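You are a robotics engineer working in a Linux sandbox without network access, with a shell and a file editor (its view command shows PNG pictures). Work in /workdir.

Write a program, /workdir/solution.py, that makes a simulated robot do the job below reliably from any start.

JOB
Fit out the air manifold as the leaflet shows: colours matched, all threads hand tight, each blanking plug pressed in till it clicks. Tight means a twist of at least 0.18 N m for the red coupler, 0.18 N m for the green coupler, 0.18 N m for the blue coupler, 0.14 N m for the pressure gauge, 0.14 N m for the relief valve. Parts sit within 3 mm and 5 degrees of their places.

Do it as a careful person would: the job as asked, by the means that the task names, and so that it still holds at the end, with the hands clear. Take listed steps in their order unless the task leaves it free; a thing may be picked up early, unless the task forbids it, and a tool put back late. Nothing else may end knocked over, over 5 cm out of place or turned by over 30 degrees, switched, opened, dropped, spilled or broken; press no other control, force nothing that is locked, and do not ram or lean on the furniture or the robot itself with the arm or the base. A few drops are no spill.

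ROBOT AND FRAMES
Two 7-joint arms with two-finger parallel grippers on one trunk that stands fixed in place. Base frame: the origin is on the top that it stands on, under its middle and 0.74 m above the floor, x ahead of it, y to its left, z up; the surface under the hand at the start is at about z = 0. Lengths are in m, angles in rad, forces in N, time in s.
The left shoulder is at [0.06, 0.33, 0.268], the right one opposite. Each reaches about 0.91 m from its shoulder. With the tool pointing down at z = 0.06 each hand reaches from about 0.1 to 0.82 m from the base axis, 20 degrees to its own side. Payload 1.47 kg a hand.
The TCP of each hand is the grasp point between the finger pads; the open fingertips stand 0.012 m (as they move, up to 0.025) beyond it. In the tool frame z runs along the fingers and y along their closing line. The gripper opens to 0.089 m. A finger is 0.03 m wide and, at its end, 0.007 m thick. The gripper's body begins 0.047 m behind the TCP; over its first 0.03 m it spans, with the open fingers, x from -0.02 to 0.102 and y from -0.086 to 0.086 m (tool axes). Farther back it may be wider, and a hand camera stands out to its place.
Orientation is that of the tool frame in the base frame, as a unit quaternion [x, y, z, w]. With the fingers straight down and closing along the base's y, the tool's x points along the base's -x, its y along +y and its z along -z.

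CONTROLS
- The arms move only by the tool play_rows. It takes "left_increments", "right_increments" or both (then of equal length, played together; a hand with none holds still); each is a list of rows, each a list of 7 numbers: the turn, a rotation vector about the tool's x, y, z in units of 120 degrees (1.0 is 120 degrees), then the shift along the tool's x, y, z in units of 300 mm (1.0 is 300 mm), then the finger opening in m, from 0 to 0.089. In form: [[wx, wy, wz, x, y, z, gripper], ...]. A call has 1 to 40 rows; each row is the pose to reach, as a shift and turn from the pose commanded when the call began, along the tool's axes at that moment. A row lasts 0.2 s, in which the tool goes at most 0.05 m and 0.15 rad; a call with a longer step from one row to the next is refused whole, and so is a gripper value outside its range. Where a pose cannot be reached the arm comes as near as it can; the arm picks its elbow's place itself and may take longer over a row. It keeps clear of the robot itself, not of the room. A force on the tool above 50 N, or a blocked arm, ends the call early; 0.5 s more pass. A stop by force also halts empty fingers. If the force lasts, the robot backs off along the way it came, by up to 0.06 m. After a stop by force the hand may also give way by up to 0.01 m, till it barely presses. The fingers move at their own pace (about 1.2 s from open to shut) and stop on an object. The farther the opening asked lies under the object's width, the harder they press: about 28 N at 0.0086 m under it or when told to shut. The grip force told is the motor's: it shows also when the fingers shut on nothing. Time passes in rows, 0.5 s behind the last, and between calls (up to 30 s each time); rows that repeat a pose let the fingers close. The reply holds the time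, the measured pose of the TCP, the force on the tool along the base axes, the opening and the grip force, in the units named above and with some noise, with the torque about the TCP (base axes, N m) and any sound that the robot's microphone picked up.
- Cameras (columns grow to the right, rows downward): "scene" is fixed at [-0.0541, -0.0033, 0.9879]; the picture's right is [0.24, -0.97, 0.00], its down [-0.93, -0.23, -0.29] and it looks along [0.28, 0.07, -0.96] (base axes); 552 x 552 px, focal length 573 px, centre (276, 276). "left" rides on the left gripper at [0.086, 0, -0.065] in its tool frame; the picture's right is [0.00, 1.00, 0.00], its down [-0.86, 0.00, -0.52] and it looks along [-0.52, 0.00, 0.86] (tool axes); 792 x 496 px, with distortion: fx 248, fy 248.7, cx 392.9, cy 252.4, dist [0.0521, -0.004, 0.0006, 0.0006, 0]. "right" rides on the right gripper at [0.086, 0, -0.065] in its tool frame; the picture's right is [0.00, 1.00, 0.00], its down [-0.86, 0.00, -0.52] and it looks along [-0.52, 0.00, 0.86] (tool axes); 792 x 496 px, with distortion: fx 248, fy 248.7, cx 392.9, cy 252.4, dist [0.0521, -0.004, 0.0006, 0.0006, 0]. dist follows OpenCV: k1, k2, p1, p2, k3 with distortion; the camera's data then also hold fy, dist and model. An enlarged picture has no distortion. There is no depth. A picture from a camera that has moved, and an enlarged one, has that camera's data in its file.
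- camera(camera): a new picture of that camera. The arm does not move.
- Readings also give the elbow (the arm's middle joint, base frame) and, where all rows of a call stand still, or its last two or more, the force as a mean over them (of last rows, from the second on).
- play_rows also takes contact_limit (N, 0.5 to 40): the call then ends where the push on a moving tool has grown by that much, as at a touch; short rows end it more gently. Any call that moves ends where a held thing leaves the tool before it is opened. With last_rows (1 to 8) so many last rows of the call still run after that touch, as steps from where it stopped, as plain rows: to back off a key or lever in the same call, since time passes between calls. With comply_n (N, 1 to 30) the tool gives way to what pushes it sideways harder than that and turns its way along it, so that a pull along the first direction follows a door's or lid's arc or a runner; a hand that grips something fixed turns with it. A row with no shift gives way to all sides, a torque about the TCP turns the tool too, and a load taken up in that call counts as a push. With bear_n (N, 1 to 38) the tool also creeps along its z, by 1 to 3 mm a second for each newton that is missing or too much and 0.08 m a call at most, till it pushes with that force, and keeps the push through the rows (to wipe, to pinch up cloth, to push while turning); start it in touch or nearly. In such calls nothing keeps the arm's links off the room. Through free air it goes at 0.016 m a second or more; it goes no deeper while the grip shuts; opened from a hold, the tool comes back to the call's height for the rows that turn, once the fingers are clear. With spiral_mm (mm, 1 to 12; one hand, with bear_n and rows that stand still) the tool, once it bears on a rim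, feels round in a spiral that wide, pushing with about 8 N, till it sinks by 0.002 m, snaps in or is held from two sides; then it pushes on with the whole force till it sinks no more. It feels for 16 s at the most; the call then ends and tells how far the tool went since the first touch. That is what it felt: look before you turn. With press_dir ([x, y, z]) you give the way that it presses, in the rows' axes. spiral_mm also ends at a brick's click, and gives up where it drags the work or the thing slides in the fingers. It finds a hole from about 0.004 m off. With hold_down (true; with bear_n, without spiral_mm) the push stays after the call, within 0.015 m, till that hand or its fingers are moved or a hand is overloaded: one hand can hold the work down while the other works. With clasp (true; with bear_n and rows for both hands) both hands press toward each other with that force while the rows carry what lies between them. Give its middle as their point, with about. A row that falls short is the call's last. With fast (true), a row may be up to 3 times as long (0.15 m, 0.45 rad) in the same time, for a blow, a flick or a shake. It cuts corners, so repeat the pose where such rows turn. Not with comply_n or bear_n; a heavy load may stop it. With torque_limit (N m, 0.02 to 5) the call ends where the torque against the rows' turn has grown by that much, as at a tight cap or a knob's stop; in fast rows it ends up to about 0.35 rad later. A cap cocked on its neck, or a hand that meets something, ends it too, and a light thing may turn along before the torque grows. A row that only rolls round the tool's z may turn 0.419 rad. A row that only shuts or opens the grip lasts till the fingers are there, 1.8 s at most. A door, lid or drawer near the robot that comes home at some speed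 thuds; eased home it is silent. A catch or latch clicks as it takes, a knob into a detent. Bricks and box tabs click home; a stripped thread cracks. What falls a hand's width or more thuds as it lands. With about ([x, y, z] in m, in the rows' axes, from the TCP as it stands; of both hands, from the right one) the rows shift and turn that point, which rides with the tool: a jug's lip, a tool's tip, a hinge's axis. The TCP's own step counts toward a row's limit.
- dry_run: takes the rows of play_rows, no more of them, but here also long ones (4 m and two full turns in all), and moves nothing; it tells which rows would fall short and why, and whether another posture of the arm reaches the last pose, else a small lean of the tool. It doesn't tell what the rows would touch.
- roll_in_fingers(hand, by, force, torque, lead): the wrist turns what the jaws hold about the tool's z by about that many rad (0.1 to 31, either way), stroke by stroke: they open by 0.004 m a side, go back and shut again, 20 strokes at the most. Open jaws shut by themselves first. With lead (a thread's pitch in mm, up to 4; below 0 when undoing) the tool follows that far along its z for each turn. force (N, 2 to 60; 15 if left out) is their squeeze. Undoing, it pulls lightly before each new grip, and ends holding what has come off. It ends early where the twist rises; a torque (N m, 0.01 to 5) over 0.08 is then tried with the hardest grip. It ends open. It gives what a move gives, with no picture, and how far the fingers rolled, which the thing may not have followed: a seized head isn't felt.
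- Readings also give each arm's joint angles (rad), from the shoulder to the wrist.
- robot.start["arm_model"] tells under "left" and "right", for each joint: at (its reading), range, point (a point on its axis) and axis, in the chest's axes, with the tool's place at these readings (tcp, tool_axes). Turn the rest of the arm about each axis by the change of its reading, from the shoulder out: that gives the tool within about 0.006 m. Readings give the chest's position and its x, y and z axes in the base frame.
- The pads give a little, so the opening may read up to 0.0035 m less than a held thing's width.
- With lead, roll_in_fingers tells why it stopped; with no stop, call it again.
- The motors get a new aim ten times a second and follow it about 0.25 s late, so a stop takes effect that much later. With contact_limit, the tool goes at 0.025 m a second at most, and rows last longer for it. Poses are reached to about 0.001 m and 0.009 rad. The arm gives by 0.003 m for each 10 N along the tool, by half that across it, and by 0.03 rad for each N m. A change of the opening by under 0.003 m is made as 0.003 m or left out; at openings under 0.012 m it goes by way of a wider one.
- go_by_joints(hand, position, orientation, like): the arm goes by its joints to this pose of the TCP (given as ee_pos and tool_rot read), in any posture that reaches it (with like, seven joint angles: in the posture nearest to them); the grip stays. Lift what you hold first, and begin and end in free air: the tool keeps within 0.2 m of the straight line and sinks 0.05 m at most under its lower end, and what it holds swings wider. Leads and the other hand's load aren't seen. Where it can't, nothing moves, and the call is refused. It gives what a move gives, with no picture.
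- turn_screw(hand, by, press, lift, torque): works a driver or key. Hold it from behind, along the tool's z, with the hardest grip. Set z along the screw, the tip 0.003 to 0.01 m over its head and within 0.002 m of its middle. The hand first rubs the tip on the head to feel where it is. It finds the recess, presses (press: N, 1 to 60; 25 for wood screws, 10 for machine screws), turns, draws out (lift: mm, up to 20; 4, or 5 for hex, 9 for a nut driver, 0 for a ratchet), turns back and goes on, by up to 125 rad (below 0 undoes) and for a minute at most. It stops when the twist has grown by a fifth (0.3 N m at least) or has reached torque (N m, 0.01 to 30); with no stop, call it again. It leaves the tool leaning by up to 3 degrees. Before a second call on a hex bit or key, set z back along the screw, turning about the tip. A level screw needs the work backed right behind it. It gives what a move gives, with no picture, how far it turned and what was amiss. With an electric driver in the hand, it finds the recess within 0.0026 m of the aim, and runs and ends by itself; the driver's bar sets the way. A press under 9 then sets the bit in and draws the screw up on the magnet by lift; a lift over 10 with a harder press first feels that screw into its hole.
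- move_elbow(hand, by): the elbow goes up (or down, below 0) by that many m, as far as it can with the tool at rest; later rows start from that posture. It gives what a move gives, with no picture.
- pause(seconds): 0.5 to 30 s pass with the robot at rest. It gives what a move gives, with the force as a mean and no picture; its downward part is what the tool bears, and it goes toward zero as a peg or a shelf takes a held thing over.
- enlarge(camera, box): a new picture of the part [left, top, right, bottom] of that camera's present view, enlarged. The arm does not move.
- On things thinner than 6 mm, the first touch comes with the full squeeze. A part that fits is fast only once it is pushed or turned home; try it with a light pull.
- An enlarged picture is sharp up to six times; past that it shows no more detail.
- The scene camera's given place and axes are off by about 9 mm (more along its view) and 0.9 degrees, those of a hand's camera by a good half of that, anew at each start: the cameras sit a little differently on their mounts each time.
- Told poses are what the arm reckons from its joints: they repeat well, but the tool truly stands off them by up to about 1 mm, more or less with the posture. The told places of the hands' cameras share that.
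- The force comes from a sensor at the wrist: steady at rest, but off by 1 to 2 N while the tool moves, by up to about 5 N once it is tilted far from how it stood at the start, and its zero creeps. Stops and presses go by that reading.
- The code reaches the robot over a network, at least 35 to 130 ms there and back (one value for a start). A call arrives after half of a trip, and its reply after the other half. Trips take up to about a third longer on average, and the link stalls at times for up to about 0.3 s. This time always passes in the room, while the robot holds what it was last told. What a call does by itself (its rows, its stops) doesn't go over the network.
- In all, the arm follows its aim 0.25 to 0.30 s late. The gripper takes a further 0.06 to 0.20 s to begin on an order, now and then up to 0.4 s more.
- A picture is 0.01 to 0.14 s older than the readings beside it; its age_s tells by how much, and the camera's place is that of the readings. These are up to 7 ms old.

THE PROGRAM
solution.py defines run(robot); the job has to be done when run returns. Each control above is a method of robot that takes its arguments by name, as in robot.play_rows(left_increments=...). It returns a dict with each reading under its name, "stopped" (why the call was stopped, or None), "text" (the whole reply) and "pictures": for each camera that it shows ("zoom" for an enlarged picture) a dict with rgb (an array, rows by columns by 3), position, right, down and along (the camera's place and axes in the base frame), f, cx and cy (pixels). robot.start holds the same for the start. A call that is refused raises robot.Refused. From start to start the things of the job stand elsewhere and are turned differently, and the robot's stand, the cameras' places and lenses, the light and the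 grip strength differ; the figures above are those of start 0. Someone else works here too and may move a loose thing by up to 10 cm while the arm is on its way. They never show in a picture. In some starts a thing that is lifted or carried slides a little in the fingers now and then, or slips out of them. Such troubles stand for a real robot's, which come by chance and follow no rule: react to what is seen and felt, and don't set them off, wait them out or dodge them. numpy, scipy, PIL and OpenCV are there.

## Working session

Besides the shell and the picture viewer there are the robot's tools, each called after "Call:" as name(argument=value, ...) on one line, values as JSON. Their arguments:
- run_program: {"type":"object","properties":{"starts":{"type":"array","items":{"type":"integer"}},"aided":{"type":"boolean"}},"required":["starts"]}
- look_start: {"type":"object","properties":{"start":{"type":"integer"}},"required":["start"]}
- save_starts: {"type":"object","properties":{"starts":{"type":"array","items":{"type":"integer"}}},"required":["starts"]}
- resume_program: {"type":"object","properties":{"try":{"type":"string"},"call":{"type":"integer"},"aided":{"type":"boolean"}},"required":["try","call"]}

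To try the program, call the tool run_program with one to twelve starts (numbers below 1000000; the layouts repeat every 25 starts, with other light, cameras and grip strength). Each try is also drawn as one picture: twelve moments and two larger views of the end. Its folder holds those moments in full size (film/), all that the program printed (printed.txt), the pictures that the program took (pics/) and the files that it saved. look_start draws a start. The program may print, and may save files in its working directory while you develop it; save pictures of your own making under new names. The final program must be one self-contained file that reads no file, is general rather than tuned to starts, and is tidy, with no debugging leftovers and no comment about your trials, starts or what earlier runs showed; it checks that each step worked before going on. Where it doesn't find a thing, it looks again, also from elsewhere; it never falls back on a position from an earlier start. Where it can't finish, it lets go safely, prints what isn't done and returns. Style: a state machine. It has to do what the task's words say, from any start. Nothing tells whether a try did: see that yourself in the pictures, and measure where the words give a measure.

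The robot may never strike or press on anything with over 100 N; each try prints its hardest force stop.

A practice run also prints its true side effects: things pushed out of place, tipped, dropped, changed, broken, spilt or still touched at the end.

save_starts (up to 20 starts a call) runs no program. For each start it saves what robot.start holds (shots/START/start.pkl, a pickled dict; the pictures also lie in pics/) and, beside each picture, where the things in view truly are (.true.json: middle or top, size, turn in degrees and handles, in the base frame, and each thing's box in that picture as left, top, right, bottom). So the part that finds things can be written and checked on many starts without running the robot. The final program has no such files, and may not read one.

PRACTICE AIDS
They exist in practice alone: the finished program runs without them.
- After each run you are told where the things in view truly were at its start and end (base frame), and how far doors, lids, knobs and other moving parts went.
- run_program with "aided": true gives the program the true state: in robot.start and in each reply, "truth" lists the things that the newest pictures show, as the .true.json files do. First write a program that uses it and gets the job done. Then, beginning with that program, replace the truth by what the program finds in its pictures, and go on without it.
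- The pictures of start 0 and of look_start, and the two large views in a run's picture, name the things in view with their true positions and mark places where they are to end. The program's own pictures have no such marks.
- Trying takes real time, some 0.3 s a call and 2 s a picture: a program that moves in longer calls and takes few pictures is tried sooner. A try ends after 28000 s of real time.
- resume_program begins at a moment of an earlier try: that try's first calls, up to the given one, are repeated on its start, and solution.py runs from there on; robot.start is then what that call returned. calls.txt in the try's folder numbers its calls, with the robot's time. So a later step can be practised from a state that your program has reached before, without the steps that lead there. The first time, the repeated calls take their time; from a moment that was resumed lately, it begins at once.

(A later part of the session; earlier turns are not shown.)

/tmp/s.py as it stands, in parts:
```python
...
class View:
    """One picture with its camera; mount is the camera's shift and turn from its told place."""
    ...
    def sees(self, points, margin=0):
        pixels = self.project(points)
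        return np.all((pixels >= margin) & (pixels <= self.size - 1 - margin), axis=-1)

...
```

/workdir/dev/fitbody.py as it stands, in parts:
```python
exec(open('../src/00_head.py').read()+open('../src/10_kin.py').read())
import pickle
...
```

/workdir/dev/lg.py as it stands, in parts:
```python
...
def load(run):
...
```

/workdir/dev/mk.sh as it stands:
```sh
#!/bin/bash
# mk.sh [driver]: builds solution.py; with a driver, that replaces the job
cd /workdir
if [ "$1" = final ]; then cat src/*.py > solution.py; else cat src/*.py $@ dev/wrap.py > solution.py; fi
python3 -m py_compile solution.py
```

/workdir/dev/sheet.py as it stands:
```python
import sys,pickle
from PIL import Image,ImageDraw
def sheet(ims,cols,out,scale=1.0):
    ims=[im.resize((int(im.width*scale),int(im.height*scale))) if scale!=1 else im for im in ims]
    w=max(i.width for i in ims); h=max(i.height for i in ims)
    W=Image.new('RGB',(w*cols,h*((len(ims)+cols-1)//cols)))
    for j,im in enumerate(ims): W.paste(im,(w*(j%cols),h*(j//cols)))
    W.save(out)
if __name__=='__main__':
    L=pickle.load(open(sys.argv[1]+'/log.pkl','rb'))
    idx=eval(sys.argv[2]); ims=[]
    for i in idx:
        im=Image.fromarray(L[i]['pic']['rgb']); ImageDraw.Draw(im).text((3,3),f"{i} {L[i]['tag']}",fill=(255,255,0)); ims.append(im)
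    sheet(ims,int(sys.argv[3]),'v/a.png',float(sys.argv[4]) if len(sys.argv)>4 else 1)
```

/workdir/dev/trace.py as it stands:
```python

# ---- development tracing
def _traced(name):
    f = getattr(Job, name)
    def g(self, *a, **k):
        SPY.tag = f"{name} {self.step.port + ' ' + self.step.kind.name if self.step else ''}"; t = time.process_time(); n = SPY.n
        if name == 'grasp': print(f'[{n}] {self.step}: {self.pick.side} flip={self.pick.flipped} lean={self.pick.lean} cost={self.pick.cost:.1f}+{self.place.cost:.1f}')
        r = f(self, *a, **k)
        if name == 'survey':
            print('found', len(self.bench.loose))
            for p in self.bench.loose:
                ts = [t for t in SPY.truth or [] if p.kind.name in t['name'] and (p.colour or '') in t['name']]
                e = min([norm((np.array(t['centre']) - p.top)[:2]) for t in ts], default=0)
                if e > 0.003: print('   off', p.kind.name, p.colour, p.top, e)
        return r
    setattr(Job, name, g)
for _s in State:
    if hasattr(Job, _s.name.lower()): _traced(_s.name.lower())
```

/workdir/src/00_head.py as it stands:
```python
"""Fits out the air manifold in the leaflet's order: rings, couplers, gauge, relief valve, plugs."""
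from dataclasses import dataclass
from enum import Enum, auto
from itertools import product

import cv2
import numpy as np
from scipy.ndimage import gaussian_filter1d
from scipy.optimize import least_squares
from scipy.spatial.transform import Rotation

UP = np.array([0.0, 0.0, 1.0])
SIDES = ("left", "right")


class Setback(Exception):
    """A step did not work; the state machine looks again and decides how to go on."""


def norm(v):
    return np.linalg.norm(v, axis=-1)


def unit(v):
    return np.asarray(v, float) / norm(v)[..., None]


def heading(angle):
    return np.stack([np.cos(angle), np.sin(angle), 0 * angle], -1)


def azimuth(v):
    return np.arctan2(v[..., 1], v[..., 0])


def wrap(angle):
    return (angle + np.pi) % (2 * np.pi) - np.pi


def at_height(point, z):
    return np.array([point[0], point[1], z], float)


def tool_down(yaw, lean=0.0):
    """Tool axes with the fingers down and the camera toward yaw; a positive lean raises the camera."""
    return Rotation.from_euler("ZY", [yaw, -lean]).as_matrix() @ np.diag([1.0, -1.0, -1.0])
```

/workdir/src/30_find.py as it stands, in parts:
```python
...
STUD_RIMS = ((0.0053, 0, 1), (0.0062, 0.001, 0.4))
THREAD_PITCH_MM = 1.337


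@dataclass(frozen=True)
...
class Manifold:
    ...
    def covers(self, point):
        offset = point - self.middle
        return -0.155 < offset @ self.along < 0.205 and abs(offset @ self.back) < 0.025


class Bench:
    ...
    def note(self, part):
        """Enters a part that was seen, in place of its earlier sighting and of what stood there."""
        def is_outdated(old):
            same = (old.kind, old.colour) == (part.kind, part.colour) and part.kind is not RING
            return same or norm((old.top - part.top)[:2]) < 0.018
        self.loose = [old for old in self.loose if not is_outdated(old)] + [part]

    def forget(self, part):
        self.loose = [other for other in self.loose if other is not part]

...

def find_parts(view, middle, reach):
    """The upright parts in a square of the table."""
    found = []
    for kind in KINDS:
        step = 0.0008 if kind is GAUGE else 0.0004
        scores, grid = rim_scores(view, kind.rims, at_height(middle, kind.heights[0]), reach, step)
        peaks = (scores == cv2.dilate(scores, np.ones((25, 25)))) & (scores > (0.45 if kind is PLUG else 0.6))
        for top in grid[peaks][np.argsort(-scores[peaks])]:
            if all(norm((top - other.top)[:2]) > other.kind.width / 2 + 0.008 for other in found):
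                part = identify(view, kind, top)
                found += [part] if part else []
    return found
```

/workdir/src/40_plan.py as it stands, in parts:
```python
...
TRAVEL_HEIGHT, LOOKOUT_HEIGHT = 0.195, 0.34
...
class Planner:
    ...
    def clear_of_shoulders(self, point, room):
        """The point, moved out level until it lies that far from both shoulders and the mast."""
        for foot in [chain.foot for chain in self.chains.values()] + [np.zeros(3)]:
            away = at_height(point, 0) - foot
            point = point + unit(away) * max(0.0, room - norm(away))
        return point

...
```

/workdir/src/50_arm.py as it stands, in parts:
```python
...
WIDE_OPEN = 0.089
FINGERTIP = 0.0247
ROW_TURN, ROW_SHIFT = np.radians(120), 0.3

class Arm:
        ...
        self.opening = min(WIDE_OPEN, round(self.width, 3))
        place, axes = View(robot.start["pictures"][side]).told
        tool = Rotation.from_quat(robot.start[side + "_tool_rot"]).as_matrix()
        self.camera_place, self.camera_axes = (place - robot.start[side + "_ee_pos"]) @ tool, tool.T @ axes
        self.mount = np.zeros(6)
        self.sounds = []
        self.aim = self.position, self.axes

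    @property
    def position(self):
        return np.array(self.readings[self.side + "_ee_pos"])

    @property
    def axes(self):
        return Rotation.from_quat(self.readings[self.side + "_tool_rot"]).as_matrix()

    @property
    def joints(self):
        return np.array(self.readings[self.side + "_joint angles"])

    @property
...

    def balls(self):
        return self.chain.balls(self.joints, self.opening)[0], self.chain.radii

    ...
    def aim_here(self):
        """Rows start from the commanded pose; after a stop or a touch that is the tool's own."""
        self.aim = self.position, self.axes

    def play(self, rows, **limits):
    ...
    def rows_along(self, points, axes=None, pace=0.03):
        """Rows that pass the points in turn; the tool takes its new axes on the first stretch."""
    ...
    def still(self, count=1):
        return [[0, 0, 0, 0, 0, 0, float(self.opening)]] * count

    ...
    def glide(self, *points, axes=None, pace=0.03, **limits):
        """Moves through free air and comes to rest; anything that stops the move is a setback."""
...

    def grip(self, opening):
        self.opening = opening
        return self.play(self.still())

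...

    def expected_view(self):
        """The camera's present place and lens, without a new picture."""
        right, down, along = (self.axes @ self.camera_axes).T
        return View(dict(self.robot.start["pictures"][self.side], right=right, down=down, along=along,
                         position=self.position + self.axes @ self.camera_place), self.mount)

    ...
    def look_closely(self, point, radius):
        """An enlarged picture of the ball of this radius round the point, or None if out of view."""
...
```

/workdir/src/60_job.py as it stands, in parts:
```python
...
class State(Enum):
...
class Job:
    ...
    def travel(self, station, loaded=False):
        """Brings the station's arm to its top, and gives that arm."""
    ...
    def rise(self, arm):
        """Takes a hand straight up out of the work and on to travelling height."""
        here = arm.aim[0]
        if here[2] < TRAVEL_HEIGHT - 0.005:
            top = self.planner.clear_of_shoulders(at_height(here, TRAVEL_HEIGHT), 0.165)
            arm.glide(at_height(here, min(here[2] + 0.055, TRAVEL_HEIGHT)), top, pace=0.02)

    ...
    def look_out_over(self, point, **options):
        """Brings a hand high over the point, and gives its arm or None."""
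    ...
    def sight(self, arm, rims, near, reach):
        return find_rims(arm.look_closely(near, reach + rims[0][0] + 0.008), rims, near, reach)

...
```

```bash
cd /workdir && cat src/60_job.py
```

```text
# ---------------------------------------------------------------- the job

class State(Enum):
    ORIENT = auto()
    CALIBRATE = auto()
    SURVEY = auto()
    CHOOSE = auto()
    SEARCH = auto()
    GRASP = auto()
    CARRY = auto()
    SEAT = auto()
    TIGHTEN = auto()
    PRESS = auto()
    CHECK = auto()
    RECOVER = auto()
    FINISH = auto()
    END = auto()


class Job:
    """The state machine; each state is a method that gives the next state."""

    def __init__(self, robot):
        self.robot = robot
        readings = dict(robot.start)
        self.arms = {side: Arm(robot, side, readings) for side in SIDES}
        self.bench = Bench()
        self.planner = Planner({side: arm.chain for side, arm in self.arms.items()}, self.bench)
        self.steps = ([Step(RING, colour) for colour in COLOURS] + [Step(COUPLER, colour) for colour in COLOURS]
                      + [Step(GAUGE, "gauge"), Step(VALVE, "valve")] + [Step(PLUG, colour) for colour in COLOURS])
        self.step = self.part = self.arm = self.pick = self.place = None
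        self.last_seen = None

    def run(self):
        state = State.ORIENT
        while state is not State.END:
            try:
                state = getattr(self, state.name.lower())()
            except Setback as setback:
                print(f"{self.step or state.name.lower()}: {setback}")
                state = State.RECOVER

    # ------------------------------------------------------------ getting about

    def other(self, arm):
        return self.arms[SIDES[arm.side == "left"]]

    def best_station(self, point, opening=WIDE_OPEN, **options):
        stations = [station for side, arm in self.arms.items()
                    for station in self.planner.stations(side, point, opening, arm.joints, **options)[:1]]
        return min(stations, key=lambda station: station.cost, default=None)

    def follow_route(self, arm, goal, loaded=False):
        route = self.planner.route(arm.side, arm.joints, goal, arm.opening, self.other(arm).balls(), loaded)
        for joints in route or ():
            arm.swing(joints)
        return route is not None

    def make_way(self, arm, *stations, gap=0.06):
        """Parks the other arm if it stands in the way of these stations."""
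        idle = self.other(arm)
        tops = [arm.joints] + [station.postures[0] for station in stations]
        postures = np.vstack([self.planner.leg(*pair) for pair in zip(tops, tops[1:])]
                             + [station.postures for station in stations])
        balls = arm.chain.balls(postures, WIDE_OPEN)[:, arm.chain.links >= 3].reshape(-1, 3)
        radii = np.tile(arm.chain.radii[arm.chain.links >= 3], len(postures))
        centres, own = (values[idle.chain.links >= 3] for values in idle.balls())
        if ball_gaps(centres[None], own, balls, radii)[0] < gap:
            for joints in self.planner.parking(idle.side, idle.joints, idle.opening, (balls, radii))[:4]:
                if self.follow_route(idle, joints):
                    break

    def travel(self, station, loaded=False):
        """Brings the station's arm to its top, and gives that arm."""
        arm = self.arms[station.side]
        for gap in (0.06, 0.14):
            self.make_way(arm, station, gap=gap)
            if self.follow_route(arm, station.postures[0], loaded):
                return arm
        raise Setback(f"no free way for the {arm.side} arm")

    def rise(self, arm):
        """Takes a hand straight up out of the work and on to travelling height."""
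        here = arm.aim[0]
        if here[2] < TRAVEL_HEIGHT - 0.005:
            top = self.planner.clear_of_shoulders(at_height(here, TRAVEL_HEIGHT), 0.165)
            arm.glide(at_height(here, min(here[2] + 0.055, TRAVEL_HEIGHT)), top, pace=0.02)

    # ------------------------------------------------------------ looking

    def look_out_over(self, point, **options):
        """Brings a hand high over the point, and gives its arm or None."""
        station = self.best_station(self.planner.clear_of_shoulders(at_height(point, LOOKOUT_HEIGHT), 0.24), **options)
        if station is None:
            return None
        arm = self.travel(station)
        if arm.opening < WIDE_OPEN:
            arm.grip(WIDE_OPEN)
        return arm

    def scan(self, arm, middle, tiles):
        """Notes the parts in a square of tiles by tiles enlarged pictures round the middle."""
        offsets = (np.arange(tiles) - (tiles - 1) / 2) * 0.14
        for x, y in product(offsets, offsets):
            tile = at_height(middle + [x, y, 0], 0.03)
            view = arm.look_closely(tile, 0.105)
            for part in find_parts(view, tile, 0.073) if view else ():
                if not self.bench.manifold.covers(part.top):
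                    self.bench.note(part)

    def sight(self, arm, rims, near, reach):
        return find_rims(arm.look_closely(near, reach + rims[0][0] + 0.008), rims, near, reach)

    # ------------------------------------------------------------ states

    def orient(self):
        """Finds the manifold."""
        for arm in self.arms.values():
            arm.glide(at_height(arm.position, max(arm.position[2], LOOKOUT_HEIGHT)))
        for picture in self.robot.start["pictures"].values():
            self.bench.manifold = self.bench.manifold or find_manifold(View(picture))
        spots = [np.array([0.27, y, 0]) for y in (0.15, -0.15, 0.4, -0.4)]
        for spot in ([self.bench.manifold.middle] if self.bench.manifold else []) + spots:
            arm = self.look_out_over(spot)
            manifold = arm and find_manifold(arm.look())
            if manifold:
                self.bench.manifold = manifold
                return State.CALIBRATE
        return State.CALIBRATE if self.bench.manifold else State.FINISH

    def calibrate(self):
        """Finds how each hand's camera sits on its mount, from the bare studs."""
        for arm in self.arms.values():
            manifold = self.bench.manifold
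            spots = [at_height(manifold.stud(port) + depth * manifold.back, 0.11)
                     for port, depth in product(PORTS, (0, 0.05))]
            spots.sort(key=lambda spot: abs(norm(at_height(spot, 0) - arm.chain.foot) - 0.32))
            stations = [station for spot in spots[:6] for station in
                        self.planner.stations(arm.side, spot, arm.opening, arm.joints, roll=1.2)[:1]]
            station = min(stations, key=lambda station: station.cost)
            self.travel(station)
            spot = station.places[-1]
            ports = sorted(PORTS, key=lambda port: norm(manifold.stud(port) - spot))[:3]
            aside = 0.06 * unit(at_height(spot, 0) - arm.chain.foot)
            sightings, reach = [], 0.028
            for place, turn in ((spot + 0.07 * UP, 0), (spot + 0.07 * UP, -1.1), (spot, -1.1), (spot, 0), (spot, 1.1),
                                (spot + aside + 0.04 * UP, 0)):
                arm.glide(place, axes=tool_down(station.yaw + turn))
                for port in ports:
                    stud = self.bench.manifold.stud(port)
                    view = arm.look_closely(stud, reach + 0.008)
                    seen = find_rims(view, STUD_RIMS, stud, reach)
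                    if seen is not None:
                        sightings.append((view, port, view.project(seen)))
                if len(sightings) >= 2:
                    arm.mount, self.bench.manifold, misfit = fit_mount(sightings, manifold)
                    reach = 0.014
            print(arm.side, len(sightings), misfit * 1e3, arm.mount * 1e3, self.bench.manifold)
            self.rise(arm)
        return State.SURVEY

    def survey(self):
        """Looks over the table at both ends of the manifold, where the boards lie."""
        manifold = self.bench.manifold
        for along in (0.3, -0.29):
            middle = manifold.middle + along * manifold.along + 0.06 * manifold.back
            arm = self.look_out_over(middle)
            if arm:
                self.scan(arm, middle, 3)
        return State.CHOOSE

    def choose(self):
        """Takes the next step of the leaflet, and picks the part, the arm and its stations."""
        self.step = step = next((step for step in self.steps if not step.done), None)
        if step is None:
            return State.FINISH
        parts = self.bench.parts_for(step)
        if not parts:
            return State.SEARCH
        kind, opening = step.kind, step.kind.width + 0.018
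        target = at_height(self.bench.manifold.stud(step.port), kind.seated)
        plans = []
        for lean in LEANS:
            for side, arm in self.arms.items():
                places = self.planner.stations(side, target, opening, arm.joints, lean, kind.beyond,
                                               roll=0.5 if kind.twist and not lean else 0)
                for part in parts if places else ():
                    picks = self.planner.stations(side, part.top, opening, arm.joints, lean, kind.beyond)
                    plans += [(pick.cost + place.cost + 0.1 * norm(pick.postures[0] - place.postures[0]), part, pick, place)
                              for pick, place in product(picks, places) if pick.flipped == place.flipped]
            if plans:
                _, self.part, self.pick, self.place = min(plans, key=lambda plan: plan[0])
                return State.GRASP
        raise Setback("no arm reaches both the part and its port")

    def search(self):
        """Looks for a part that is not where it was seen."""
        raise Setback("not found")

    def grasp(self):
        """Comes down over the part, looks at it closely and takes it."""
        kind, station = self.step.kind, self.pick
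        self.arm = arm = self.arms[station.side]
        self.make_way(arm, self.pick, self.place)
        arm.grip(kind.width + 0.018)
        self.travel(station)
        top = self.sight(arm, kind.rims, self.part.top, 0.012)
        if top is not None:
            arm.glide(top - kind.beyond * station.axes[:, 2] + (0.04 - min(kind.beyond, 0.01)) * UP, axes=station.axes)
            top = self.sight(arm, kind.rims, top, 0.005)
        if top is None:
            self.last_seen = self.part.top
            self.bench.forget(self.part)
            raise Setback("the part is not where it was seen")
        goal = top - kind.beyond * station.axes[:, 2]
        arm.glide(at_height(goal, arm.aim[0][2] - 0.004))
        if arm.feel_along(goal, 5, pace=0.004):
            raise Setback("the fingers met something on the way down")
        arm.grip(kind.width - (0.003 if kind is RING else 0.011))
        if abs(arm.width - kind.width) > 0.004:
            raise Setback("the fingers did not close on the part")
        self.bench.forget(self.part)
        self.in_hand()
        arm.glide(goal + 0.02 * UP, pace=0.005)
        self.rise(arm)
        return State.CARRY

    def in_hand(self):
        """Where the held part's top lies, from the TCP along the base axes."""
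        arm, kind = self.arm, self.step.kind
        near = arm.position + kind.beyond * arm.axes[:, 2]
        view = arm.look_closely(near - kind.length / 2 * UP, 0.036)
        return kind.beyond * arm.axes[:, 2]

    def carry(self):
        """Brings the part over its port and sights the port once more."""
        kind, arm, station = self.step.kind, self.arm, self.place
        self.travel(station, loaded=True)
        rims, height = (COUPLER.rims, COUPLER.fitted) if kind is PLUG else (STUD_RIMS, STUD_TOPS[self.step.port])
        mouth = at_height(self.bench.manifold.stud(self.step.port), height)
        arm.glide(mouth + (kind.length + 0.025) * UP - kind.beyond * station.axes[:, 2], axes=station.axes)
        seen = self.sight(arm, rims, mouth, 0.004)
        self.mouth = mouth if seen is None else seen
        self.offset = self.in_hand()
        return State.SEAT

    def seat(self):
        """Lowers the part onto its stud or into its coupler, feeling for the way in."""
        kind, arm = self.step.kind, self.arm
        goal = at_height(self.mouth, kind.seated) - self.offset
        arm.glide(self.mouth + (kind.length + 0.004) * UP - self.offset, pace=0.01)
        arm.feel_along(goal - 0.003 * UP, 7)
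        if arm.position[2] > goal[2] + 0.0018:
            arm.play(arm.still(10), bear_n=10, spiral_mm=3, press_dir=(-UP @ arm.aim[1]).tolist())
        if arm.position[2] > goal[2] + 0.0018:
            raise Setback("the part does not go down on its port")
        arm.sounds.clear()
        arm.grip(kind.width + 0.012)
        self.bench.port_tops[self.step.port] = max(kind.seated, self.mouth[2])
        return State.TIGHTEN if kind.twist else State.PRESS if kind is PLUG else State.CHECK

    def tighten(self):
        """Rolls the seated part down its thread until the twist is reached."""
        kind, arm = self.step.kind, self.arm
        arm.glide(at_height(self.mouth, kind.seated + kind.beyond), axes=tool_down(self.place.yaw))
        for _ in range(5):
            reply = arm.command("roll_in_fingers", hand=arm.side, by=31, lead=THREAD_PITCH_MM, torque=kind.twist)
            arm.aim_here()
            if "twist" in reply["text"]:
                return State.CHECK
            if reply["stopped"]:
                raise Setback(f"the turning was stopped: {reply['stopped']}")
        raise Setback("the thread does not come tight")

    def press(self):
        """Pushes the plug home with the closed fingertips."""
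        arm = self.arm
        top = at_height(self.mouth, PLUG.seated + FINGERTIP)
        arm.glide(top + 0.008 * UP, axes=tool_down(self.place.yaw))
        arm.grip(0.0)
        arm.feel_along(top - 0.004 * UP, 4)
        for force in (30, 38):
            arm.play(arm.still(8), bear_n=force)
            if arm.sounds:
                break
        arm.glide(top + 0.008 * UP)
        if not arm.sounds:
            raise Setback("the plug does not click")
        return State.CHECK

    def check(self):
        """Looks whether the part stands at its fitted height on its port."""
        kind, arm = self.step.kind, self.arm
        top = at_height(self.mouth, kind.fitted)
        arm.glide(at_height(arm.aim[0], top[2] + 0.05))
        view = arm.look_closely(top, 0.018 + kind.width / 2)
        seen = find_rims(view, kind.rims[::-1] if kind is RING else kind.rims, top, 0.008, 0.4)
        self.rise(arm)
        if seen is None:
            raise Setback("the part is not seen on its port")
        ray = unit(seen - view.position)
        proud = ray[2] * ((top - seen)[:2] @ ray[:2]) / (ray[:2] @ ray[:2])
        print(self.step, "proud", round(proud * 1e3, 2))
        if abs(proud) > 0.0025:
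            raise Setback("the part does not stand at its height")
        self.step.done = True
        return State.CHOOSE

    def recover(self):
        return State.FINISH

    def finish(self):
        """Takes the hands clear and tells what is not done."""
        for step in self.steps:
            if not step.done:
                print(f"not done: {step}")
        return State.END


def run(robot):
    Job(robot).run()
```

View /workdir/start0/pics/000_scene.png

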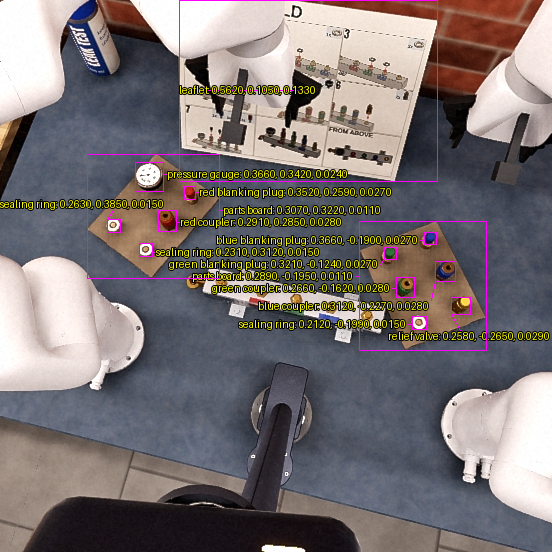

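```bash
cd /workdir && ls; ls runs | tail -20; ls runs/021_start0; ls dev; ls shots | head -50; cat runs/021_start0/printed.txt | head -60; nproc
```

```text
__pycache__
dev
pics
runs
shots
solution.py
src
start0
v
006_start0
007_start0
008_start6
009_start1
010_start0
011_start0
012_start0
013_start0
013_start3
013_start4
014_start0
015_start0
016_start0
017_start0
018_start0
019_start0
020_start0
021_start0
021_start3
021_start4
calls.txt
film
film.png
log.pkl
pics
printed.txt
solution.py
base.py
body.py
calls.py
cam.py
d1.py
e1.py
e10.py
e11.py
e12.py
e2.py
e3.py
e4.py
e5.py
e6.py
e7.py
e8.py
e9.py
fitbody.py
kin.py
lay.pkl
layouts.py
lg.py
mk.sh
sheet.py
showbody.py
t1.py
t2.py
t3.py
trace.py
wrap.py
xlib.py
0
1
10
11
12
13
14
15
16
17
18
19
2
20
21
22
23
24
3
4
5
6
7
8
9
left 18 0.11148982326573077 [-4.4295 -0.8485 -2.2936  4.5072  0.3519 -6.5635] Manifold(middle=array([0.1956, 0.0202, 0.    ]), along=array([0.0031, 1.    , 0.    ]))
right 18 0.158691884579076 [ 4.6614 -7.7355 -5.7088  5.7988 -0.4585  8.5696] Manifold(middle=array([0.1961, 0.0198, 0.    ]), along=array([0.002, 1.   , 0.   ]))
found 11
[77] sealing ring on the red port: left flip=False lean=0.0 cost=0.6+0.4
sealing ring on the red port proud -0.53
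[102] sealing ring on the green port: right flip=False lean=0.0 cost=1.1+0.4
sealing ring on the green port proud -0.83
[132] sealing ring on the blue port: left flip=False lean=-0.13 cost=1.9+2.0
sealing ring on the blue port proud -0.66
[155] coupler on the red port: left flip=False lean=0.0 cost=0.6+0.1
coupler on the red port proud -0.36
[179] coupler on the green port: right flip=False lean=0.0 cost=0.1+0.1
coupler on the green port proud -0.93
[205] coupler on the blue port: right flip=False lean=0.0 cost=0.2+0.1
coupler on the blue port proud -1.04
[230] pressure gauge on the gauge port: left flip=False lean=0.0 cost=1.4+0.6
pressure gauge on the gauge port proud -0.02
[255] relief valve on the valve port: left flip=False lean=0.0 cost=0.8+0.1
relief valve on the valve port proud -1.52
[282] blanking plug on the red port: left flip=False lean=0.0 cost=0.8+0.2
blanking plug on the red port: the left hand does not reach its goal
not done: blanking plug on the red port
not done: blanking plug on the green port
not done: blanking plug on the blue port
2
```

```bash
cd /workdir/dev && python3 calls.py 021_start0 282-330; python3 - <<'E'
from lg import *
log=load('021_start0')
for e in log[-8:]:
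    print(e['n'], e['name'], {k:v for k,v in e['kw'].items() if 'incre' not in k}, [l for l in e['reply']['text'].split('\n') if not l.startswith(('left_','right_','chest'))])
E
```

```text
282 check valve  l play_r  6r [ -0.1   0.  -51. ] -> [ 194.5 -105.9  195. ] F [-0.3  0.   0.1] w 34.7 t 827.9 
283 grasp red bl l play_r  1r [0 0 0] -> [ 194.5 -105.8  194.9] F [-0.3 -0.1  0.1] w 34.7 t 829.3 
284 grasp red bl l go_by_   -> [352.3 257.8 195.5] F [-0.3 -0.1  0.6] w 34.7 t 832.4 
286 grasp red bl l play_r  6r [ -0.2   0.6 109. ] -> [351.9 258.5  86.1] F [ 0.2 -0.2  0.1] w 34.7 t 834.3 
288 grasp red bl l play_r  3r [ 0.5 -0.3  4. ] -> [351.1 257.9  81.8] F [-0.1  0.   0.5] w 34.7 t 835.7 
289 grasp red bl l play_r {'contact_limit': 5} 10r [ 0.  0. 30.] -> [351.5 258.   52.1] F [ 0.  -0.1  0.2] w 34.7 t 838.3 
290 grasp red bl l play_r  1r [0 0 0] -> [351.6 258.   52.2] F [-0.1 -0.2  0.3] w 17.9 t 839.8 
292 grasp red bl l play_r  6r [ -0.  -0. -20.] -> [352.  258.2  72.1] F [0.2 0.3 0. ] w 17.9 t 841.7 
293 grasp red bl l play_r  9r [  -0.   -0. -123.] -> [351.6 257.9 195.1] F [ 0.  -0.2  0.2] w 17.9 t 844.1 
294 carry red bl l go_by_   -> [196.4  81.7 194.7] F [0.3 0.4 0.1] w 17.9 t 845.8 
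295 carry red bl l play_r  3r [ 0.  0. 29.] -> [196.9  81.4 166.1] F [0.  0.1 0.2] w 17.9 t 847.1 
298 seat red bla l play_r  5r [ 1.3  0.2 21. ] -> [194.4  81.4 144.6] F [-0.2  0.3  0.5] w 17.9 t 849.0 
299 seat red bla l play_r {'contact_limit': 7} 13r [ 0.   0.  20.5] -> [194.6  81.7 139. ] F [-0.2  0.6  0.7] w 17.9 t 850.7 stopped in row 6 (left hand): CONTACT
300 seat red bla l play_r {'bear_n': 10, 'spiral_mm': 3} 10r [0 0 0] -> [194.2  82.4 127.6] F [-0.2  0.3  1.5] w 17.9 t 853.9 the left tool went since the first touch: [-0.0003, 0.0008, -0.0114] | stopped in row 10 (left hand): it sank and bears again, or is held from two sides
301 seat red bla l play_r  1r [0 0 0] -> [194.3  82.4 127.5] F [0.2 0.  0.3] w 29.6 t 855.1 
302 press red bl l play_r  3r [ -0.8  -0.5 -26.6] -> [194.8  82.1 154.5] F [0.2 0.1 0. ] w 29.6 t 856.3 
303 press red bl l play_r  1r [0 0 0] -> [194.8  82.  154.4] F [ 0.3  0.1 -0.1] w 0.0 t 857.7 
304 press red bl l play_r {'contact_limit': 4} 9r [ 0. -0. 12.] -> [195.   81.8 145.7] F [-0.4 -0.2  1. ] w 0.0 t 859.7 stopped in row 7 (left hand): CONTACT
305 press red bl l play_r {'bear_n': 30} 8r [0 0 0] -> [195.7  80.2 145.4] F [-7.1 10.4 31.8] w 0.0 t 861.9 
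306 press red bl l play_r {'bear_n': 38} 8r [0 0 0] -> [195.1  80.7 144.7] F [-9.  15.2 38. ] w 0.0 t 864.1 heard: snap
307 press red bl l play_r  3r [ 0.2  1.4 -9.5] -> [195.   81.5 144.8] F [-3.3  2.7 15.2] w 0.0 t 865.4 
308 press red bl l play_r  3r [ 0.   0.5 -9.4] -> [195.4  83.9 146.9] F [ 0.  -0.1  0. ] w 0.0 t 866.7 
301 play_rows {} ['clock: 855.1', "left joints allow a turn about the tool's z of: [1.92, -5.934]"]
302 play_rows {} ['clock: 856.3', "left joints allow a turn about the tool's z of: [1.92, -6.109]"]
303 play_rows {} ['clock: 857.7', "left joints allow a turn about the tool's z of: [1.92, -6.109]"]
304 play_rows {'contact_limit': 4} ['clock: 859.7', "left joints allow a turn about the tool's z of: [1.92, -6.109]", "stopped in row 7 (left hand): the force on the tool changed by as much as was asked; the commanded pose now lies on the row's line, as far along as the tool got"]
305 play_rows {'bear_n': 30} ['clock: 861.9', "left joints allow a turn about the tool's z of: [1.92, -5.934]"]
306 play_rows {'bear_n': 38} ['clock: 864.1', "left joints allow a turn about the tool's z of: [1.92, -5.934]", 'heard: snap']
307 play_rows {} ['clock: 865.4', "left joints allow a turn about the tool's z of: [1.92, -5.934]"]
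308 play_rows {} ['clock: 866.7', "left joints allow a turn about the tool's z of: [1.92, -6.109]"]
```

```bash
cd /workdir/dev && python3 calls.py 021_start0 155-179 x; python3 - <<'E'
from lg import *
log=load('021_start0')
e=[e for e in log if e['name']=='enlarge'][50]
print(e['reply'].keys())
for t in e['reply'].get('truth',[]): print(t)
E
```

```text
155 check blue s l play_r  8r [-12.1  -0.1 -94.2] -> [195.2 -45.6 194.6] F [ 0.  -0.1 -0.3] w 35.5 t 182.3 
156 grasp red co l play_r  1r [0 0 0] -> [195.2 -45.6 194.4] F [ 0.1 -0.1 -0.4] w 44.5 t 184.2 
157 grasp red co l go_by_   -> [291.4 285.  194.8] F [ 0.2 -0.3  0.3] w 44.5 t 186.1 
158 enlarge grasp red coupler
159 grasp red co l play_r  6r [  0.1  -0.7 104. ] -> [292.  285.6  90.9] F [-0.1 -0.4  0.1] w 44.5 t 188.1 
160 enlarge grasp red coupler
161 grasp red co l play_r  3r [ 0.7 -0.   4. ] -> [292.  284.6  86.9] F [-0.3  0.1  0.2] w 44.5 t 189.5 
162 grasp red co l play_r {'contact_limit': 5} 13r [-0. -0. 44.] -> [292.4 285.1  43. ] F [ 0.  -0.3  0.2] w 44.5 t 192.7 
163 grasp red co l play_r  1r [0 0 0] -> [292.4 285.1  43. ] F [-0.1 -0.4  0.4] w 26.9 t 194.1 
164 enlarge grasp red coupler
165 grasp red co l play_r  7r [  0.   0. -20.] -> [292.3 284.9  62.9] F [ 0.2 -0.3 -1. ] w 26.9 t 196.3 
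166 grasp red co l play_r  9r [   0.    0. -132.] -> [292.2 284.5 195.1] F [-0.1  0.3 -1.3] w 26.9 t 198.7 
167 carry red co l go_by_   -> [196.8  82.4 195.3] F [ 0.  -0.3 -1.3] w 26.9 t 200.7 
168 carry red co l play_r  5r [ 0. -0. 73.] -> [196.   81.3 122. ] F [ 0.   0.1 -0.7] w 26.9 t 203.1 
169 enlarge carry red coupler
170 enlarge carry red coupler
171 seat red cou l play_r  5r [-0.4  0.7 21. ] -> [195.1  81.8 100.9] F [ 0.1 -0.4 -1.2] w 26.9 t 205.0 
172 seat red cou l play_r {'contact_limit': 7} 8r [ 0.   0.  11.5] -> [195.1  81.4  92.3] F [0.1 0.1 0.5] w 26.9 t 206.9 stopped in row 6 (left hand): CONTACT
173 seat red cou l play_r  1r [0 0 0] -> [195.1  81.4  92.3] F [0.  0.2 0.2] w 38.6 t 208.1 
174 tighten red  l play_r  3r [-0.5 -0.4 -0.2] -> [196.   82.5  92.2] F [ 0.  -0.1  0.3] w 38.6 t 209.3 
175 tighten red  l roll_i {'by': 31, 'lead': 1.337, 'torque': 0.28}  -> [194.7  82.2  88.4] F [-0.8 -0.2  0.1] w 40.6 t 274.2 fingers rolled: 19.024 | strokes: 7
176 tighten red  l roll_i {'by': 31, 'lead': 1.337, 'torque': 0.28}  -> [195.2  82.2  89.1] F [-0.1 -0.2  0.1] w 39.4 t 338.9 fingers rolled: 3.578 | strokes: 8 | stopped: the twist at the wrist rose to the torque asked for
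177 check red co l play_r  4r [ -0.3  -0.  -56.9] -> [195.5  82.6 145.9] F [-0.1 -0.1 -0.2] w 39.4 t 340.3 
178 enlarge check red coupler
179 check red co l play_r  6r [ -0.2  -0.  -49. ] -> [196.   83.2 194.6] F [-0.2  0.  -0.3] w 39.4 t 342.3 
dict_keys(['stopped', 'text', '2.64 times; it has an f, cx and cy of its own', 'truth', 'pictures'])
{'name': 'sealing ring', 'centre': [0.263, 0.385, 0.015], 'size': [0.024, 0.024, 0.004], 'yaw': -114.0, 'tilt': 0, 'foot_top_z': [0.013, 0.017]}
{'name': 'sealing ring', 'centre': [0.231, 0.312, 0.015], 'size': [0.024, 0.024, 0.004], 'yaw': -114.0, 'tilt': 0, 'foot_top_z': [0.013, 0.017]}
{'name': 'sealing ring', 'centre': [0.212, -0.199, 0.015], 'size': [0.024, 0.024, 0.004], 'yaw': -55.0, 'tilt': 0, 'foot_top_z': [0.013, 0.017]}
{'name': 'red coupler', 'centre': [0.291, 0.285, 0.028], 'size': [0.027, 0.027, 0.046], 'yaw': -114.0, 'tilt': 0, 'foot_top_z': [0.005, 0.051]}
{'name': 'red blanking plug', 'centre': [0.352, 0.259, 0.027], 'size': [0.018, 0.018, 0.039], 'yaw': -114.0, 'tilt': 0, 'foot_top_z': [0.007, 0.046]}
{'name': 'green coupler', 'centre': [0.266, -0.162, 0.028], 'size': [0.027, 0.027, 0.046], 'yaw': -55.0, 'tilt': 0, 'foot_top_z': [0.005, 0.051]}
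{'name': 'green blanking plug', 'centre': [0.321, -0.124, 0.027], 'size': [0.018, 0.018, 0.039], 'yaw': -55.0, 'tilt': 0, 'foot_top_z': [0.007, 0.046]}
{'name': 'blue coupler', 'centre': [0.312, -0.227, 0.028], 'size': [0.027, 0.027, 0.046], 'yaw': -55.0, 'tilt': 0, 'foot_top_z': [0.005, 0.051]}
{'name': 'blue blanking plug', 'centre': [0.366, -0.19, 0.027], 'size': [0.018, 0.018, 0.039], 'yaw': -55.0, 'tilt': 0, 'foot_top_z': [0.007, 0.046]}
{'name': 'pressure gauge', 'centre': [0.366, 0.342, 0.024], 'size': [0.05, 0.05, 0.038], 'yaw': -114.0, 'tilt': 0, 'foot_top_z': [0.005, 0.043]}
{'name': 'relief valve', 'centre': [0.258, -0.265, 0.029], 'size': [0.024, 0.024, 0.048], 'yaw': -55.0, 'tilt': 0, 'foot_top_z': [0.005, 0.053]}
{'name': 'parts board', 'centre': [0.307, 0.322, 0.011], 'size': [0.16, 0.2, 0.022], 'yaw': -114.0, 'tilt': 0, 'foot_top_z': [0.0, 0.022]}
{'name': 'parts board', 'centre': [0.289, -0.195, 0.011], 'size': [0.16, 0.2, 0.022], 'yaw': -55.0, 'tilt': 0, 'foot_top_z': [0.0, 0.022]}
{'name': 'leaflet', 'centre': [0.562, 0.105, 0.133], 'size': [0.42, 0.193, 0.265], 'yaw': -86.0, 'tilt': 0, 'foot_top_z': [0.0, 0.265]}
{'name': 'can of leak finder', 'centre': [0.605, 0.52, 0.103], 'size': [0.066, 0.064, 0.206], 'yaw': -90.0, 'tilt': 0, 'foot_top_z': [0.0, 0.206]}
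```

```bash
cd /workdir && python3 - <<'E'
import re
p='src/60_job.py'; s=open(p).read()
a=s.index('    def look_out_over'); b=s.index('    def sight(')
s=s[:a]+'''    def look_out_over(self, point, cells=()):
        """Brings a hand high over the point, turned so that it sees most cells; gives its arm or None."""
        point = self.planner.clear_of_shoulders(at_height(point, LOOKOUT_HEIGHT), 0.24)

        def cost(station):
            view = self.arms[station.side].expected_view(point, station.axes)
            return station.cost - 0.7 * sum(overlooks(view, cell) for cell in cells)

        stations = [station for side, arm in self.arms.items()
                    for station in self.planner.stations(side, point, WIDE_OPEN, arm.joints)[:25]]
        if not stations:
            return None
        arm = self.travel(min(stations, key=cost))
        if arm.opening < WIDE_OPEN:
            arm.grip(WIDE_OPEN)
        return arm

    def scan(self, middle, count):
        """Notes the parts in a square of count by count cells round the middle."""
        offsets = (np.arange(count) - (count - 1) / 2) * CELL
        cells = [at_height(middle + [x, y, 0], 0.03) for x, y in product(offsets, offsets)]
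        while cells:
            group = [cell for cell in cells if norm(cell - cells[0]) < 3 * CELL]
            arm = self.look_out_over(np.mean(group, axis=0), cells)
            seen = [bool(arm) and overlooks(arm.expected_view(), cell) for cell in cells]
            for cell in compress(cells, seen):
                for part in find_parts(arm.look_closely(cell, 0.75 * CELL), cell, 0.52 * CELL):
                    if not self.bench.manifold.covers(part.top):
                        self.bench.note(part)
            cells = list(compress(cells, np.logical_not(seen))) if any(seen) else cells[1:]

'''+s[b:]
s=s.replace('''            middle = manifold.middle + along * manifold.along + 0.06 * manifold.back
            arm = self.look_out_over(middle)
            if arm:
                self.scan(arm, middle, 3)
''','''            self.scan(manifold.middle + along * manifold.along + 0.06 * manifold.back, 3)
''')
s=s.replace('''        raise Setback("not found")
''','''        self.step.setbacks += 1
        if self.step.setbacks > 2:
            return State.FINISH
        if self.last_seen is None:
            return State.SURVEY
        self.scan(self.last_seen, 2)
        self.last_seen = None
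        return State.CHOOSE
''')
s=s.replace('''            self.bench.forget(self.part)
            raise Setback("the part is not where it was seen")''','''            self.bench.forget(self.part)
            print("MOVED")
            self.rise(arm)
            return State.SEARCH''')
s=s.replace('''        for force in (30, 38):
            arm.play(arm.still(8), bear_n=force)
            if arm.sounds:
                break
        arm.glide(top + 0.008 * UP)
''','''        for force in (20, 26, 32, 38, 38):
            arm.bear(force)
            if arm.sounds:
                break
        print("snap at", force, arm.force)
        arm.back_off(0.025)
''')
open(p,'w').write(s)
p='src/50_arm.py'; s=open(p).read()
s=s.replace('''    def balls(self):''','''    @property
    def force(self):
        return np.array(self.readings[self.side + "_force"])

    def balls(self):''')
s=s.replace('''    def grip(self, opening):''','''    def bear(self, force):
        """Pushes along the tool with this force, and eases what the last push has built up sideways."""
        ease = (self.force @ self.axes * [1, 1, 0] * SIDEWAYS_GIVE / ROW_SHIFT).tolist()
        self.play([[0, 0, 0, *ease, float(self.opening)]] * 8, bear_n=force)

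    def back_off(self, distance):
        """Draws the tool back along its fingers, whatever it was last told."""
        rows = self.rows_along([self.aim[0] - distance * self.aim[1][:, 2]], pace=0.008)
        self.play(rows + rows[-1:] * 2)
        self.aim_here()

    def grip(self, opening):''')
s=s.replace('''ROW_TURN, ROW''','''SIDEWAYS_GIVE = 0.00015
ROW_TURN, ROW''',1)
s=s.replace('''    def expected_view(self):
        """The camera's present place and lens, without a new picture."""
        right, down, along = (self.axes @ self.camera_axes).T
        return View(dict(self.robot.start["pictures"][self.side], right=right, down=down, along=along,
                         position=self.position + self.axes @ self.camera_place), self.mount)''','''    def expected_view(self, *pose):
        """The camera's place and lens at a pose of the tool, or at its present one, without a new picture."""
        position, axes = pose or (self.position, self.axes)
        right, down, along = (axes @ self.camera_axes).T
        return View(dict(self.robot.start["pictures"][self.side], right=right, down=down, along=along,
                         position=position + axes @ self.camera_place), self.mount)''')
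open(p,'w').write(s)
p='src/30_find.py'; s=open(p).read()
s=s.replace('''def find_parts(''','''def overlooks(view, cell):
    """Whether the camera sees all of a square cell of the table, steeply enough."""
    corners = cell + CELL / 2 * np.array([[-1, -1, 0], [-1, 1, 0], [1, -1, 0], [1, 1, 0]])
    return bool(view.sees(corners, margin=3).all() and unit(cell - view.position)[2] < -0.74)


def find_parts(''')
s=s.replace('''THREAD_PITCH_MM = 1.337
''','''THREAD_PITCH_MM = 1.337
CELL = 0.14
''')
open(p,'w').write(s)
p='src/00_head.py'; s=open(p).read()
s=s.replace('import product','import compress, product')
open(p,'w').write(s)
E
dev/mk.sh dev/trace.py && echo ok
```

```text
ok
```

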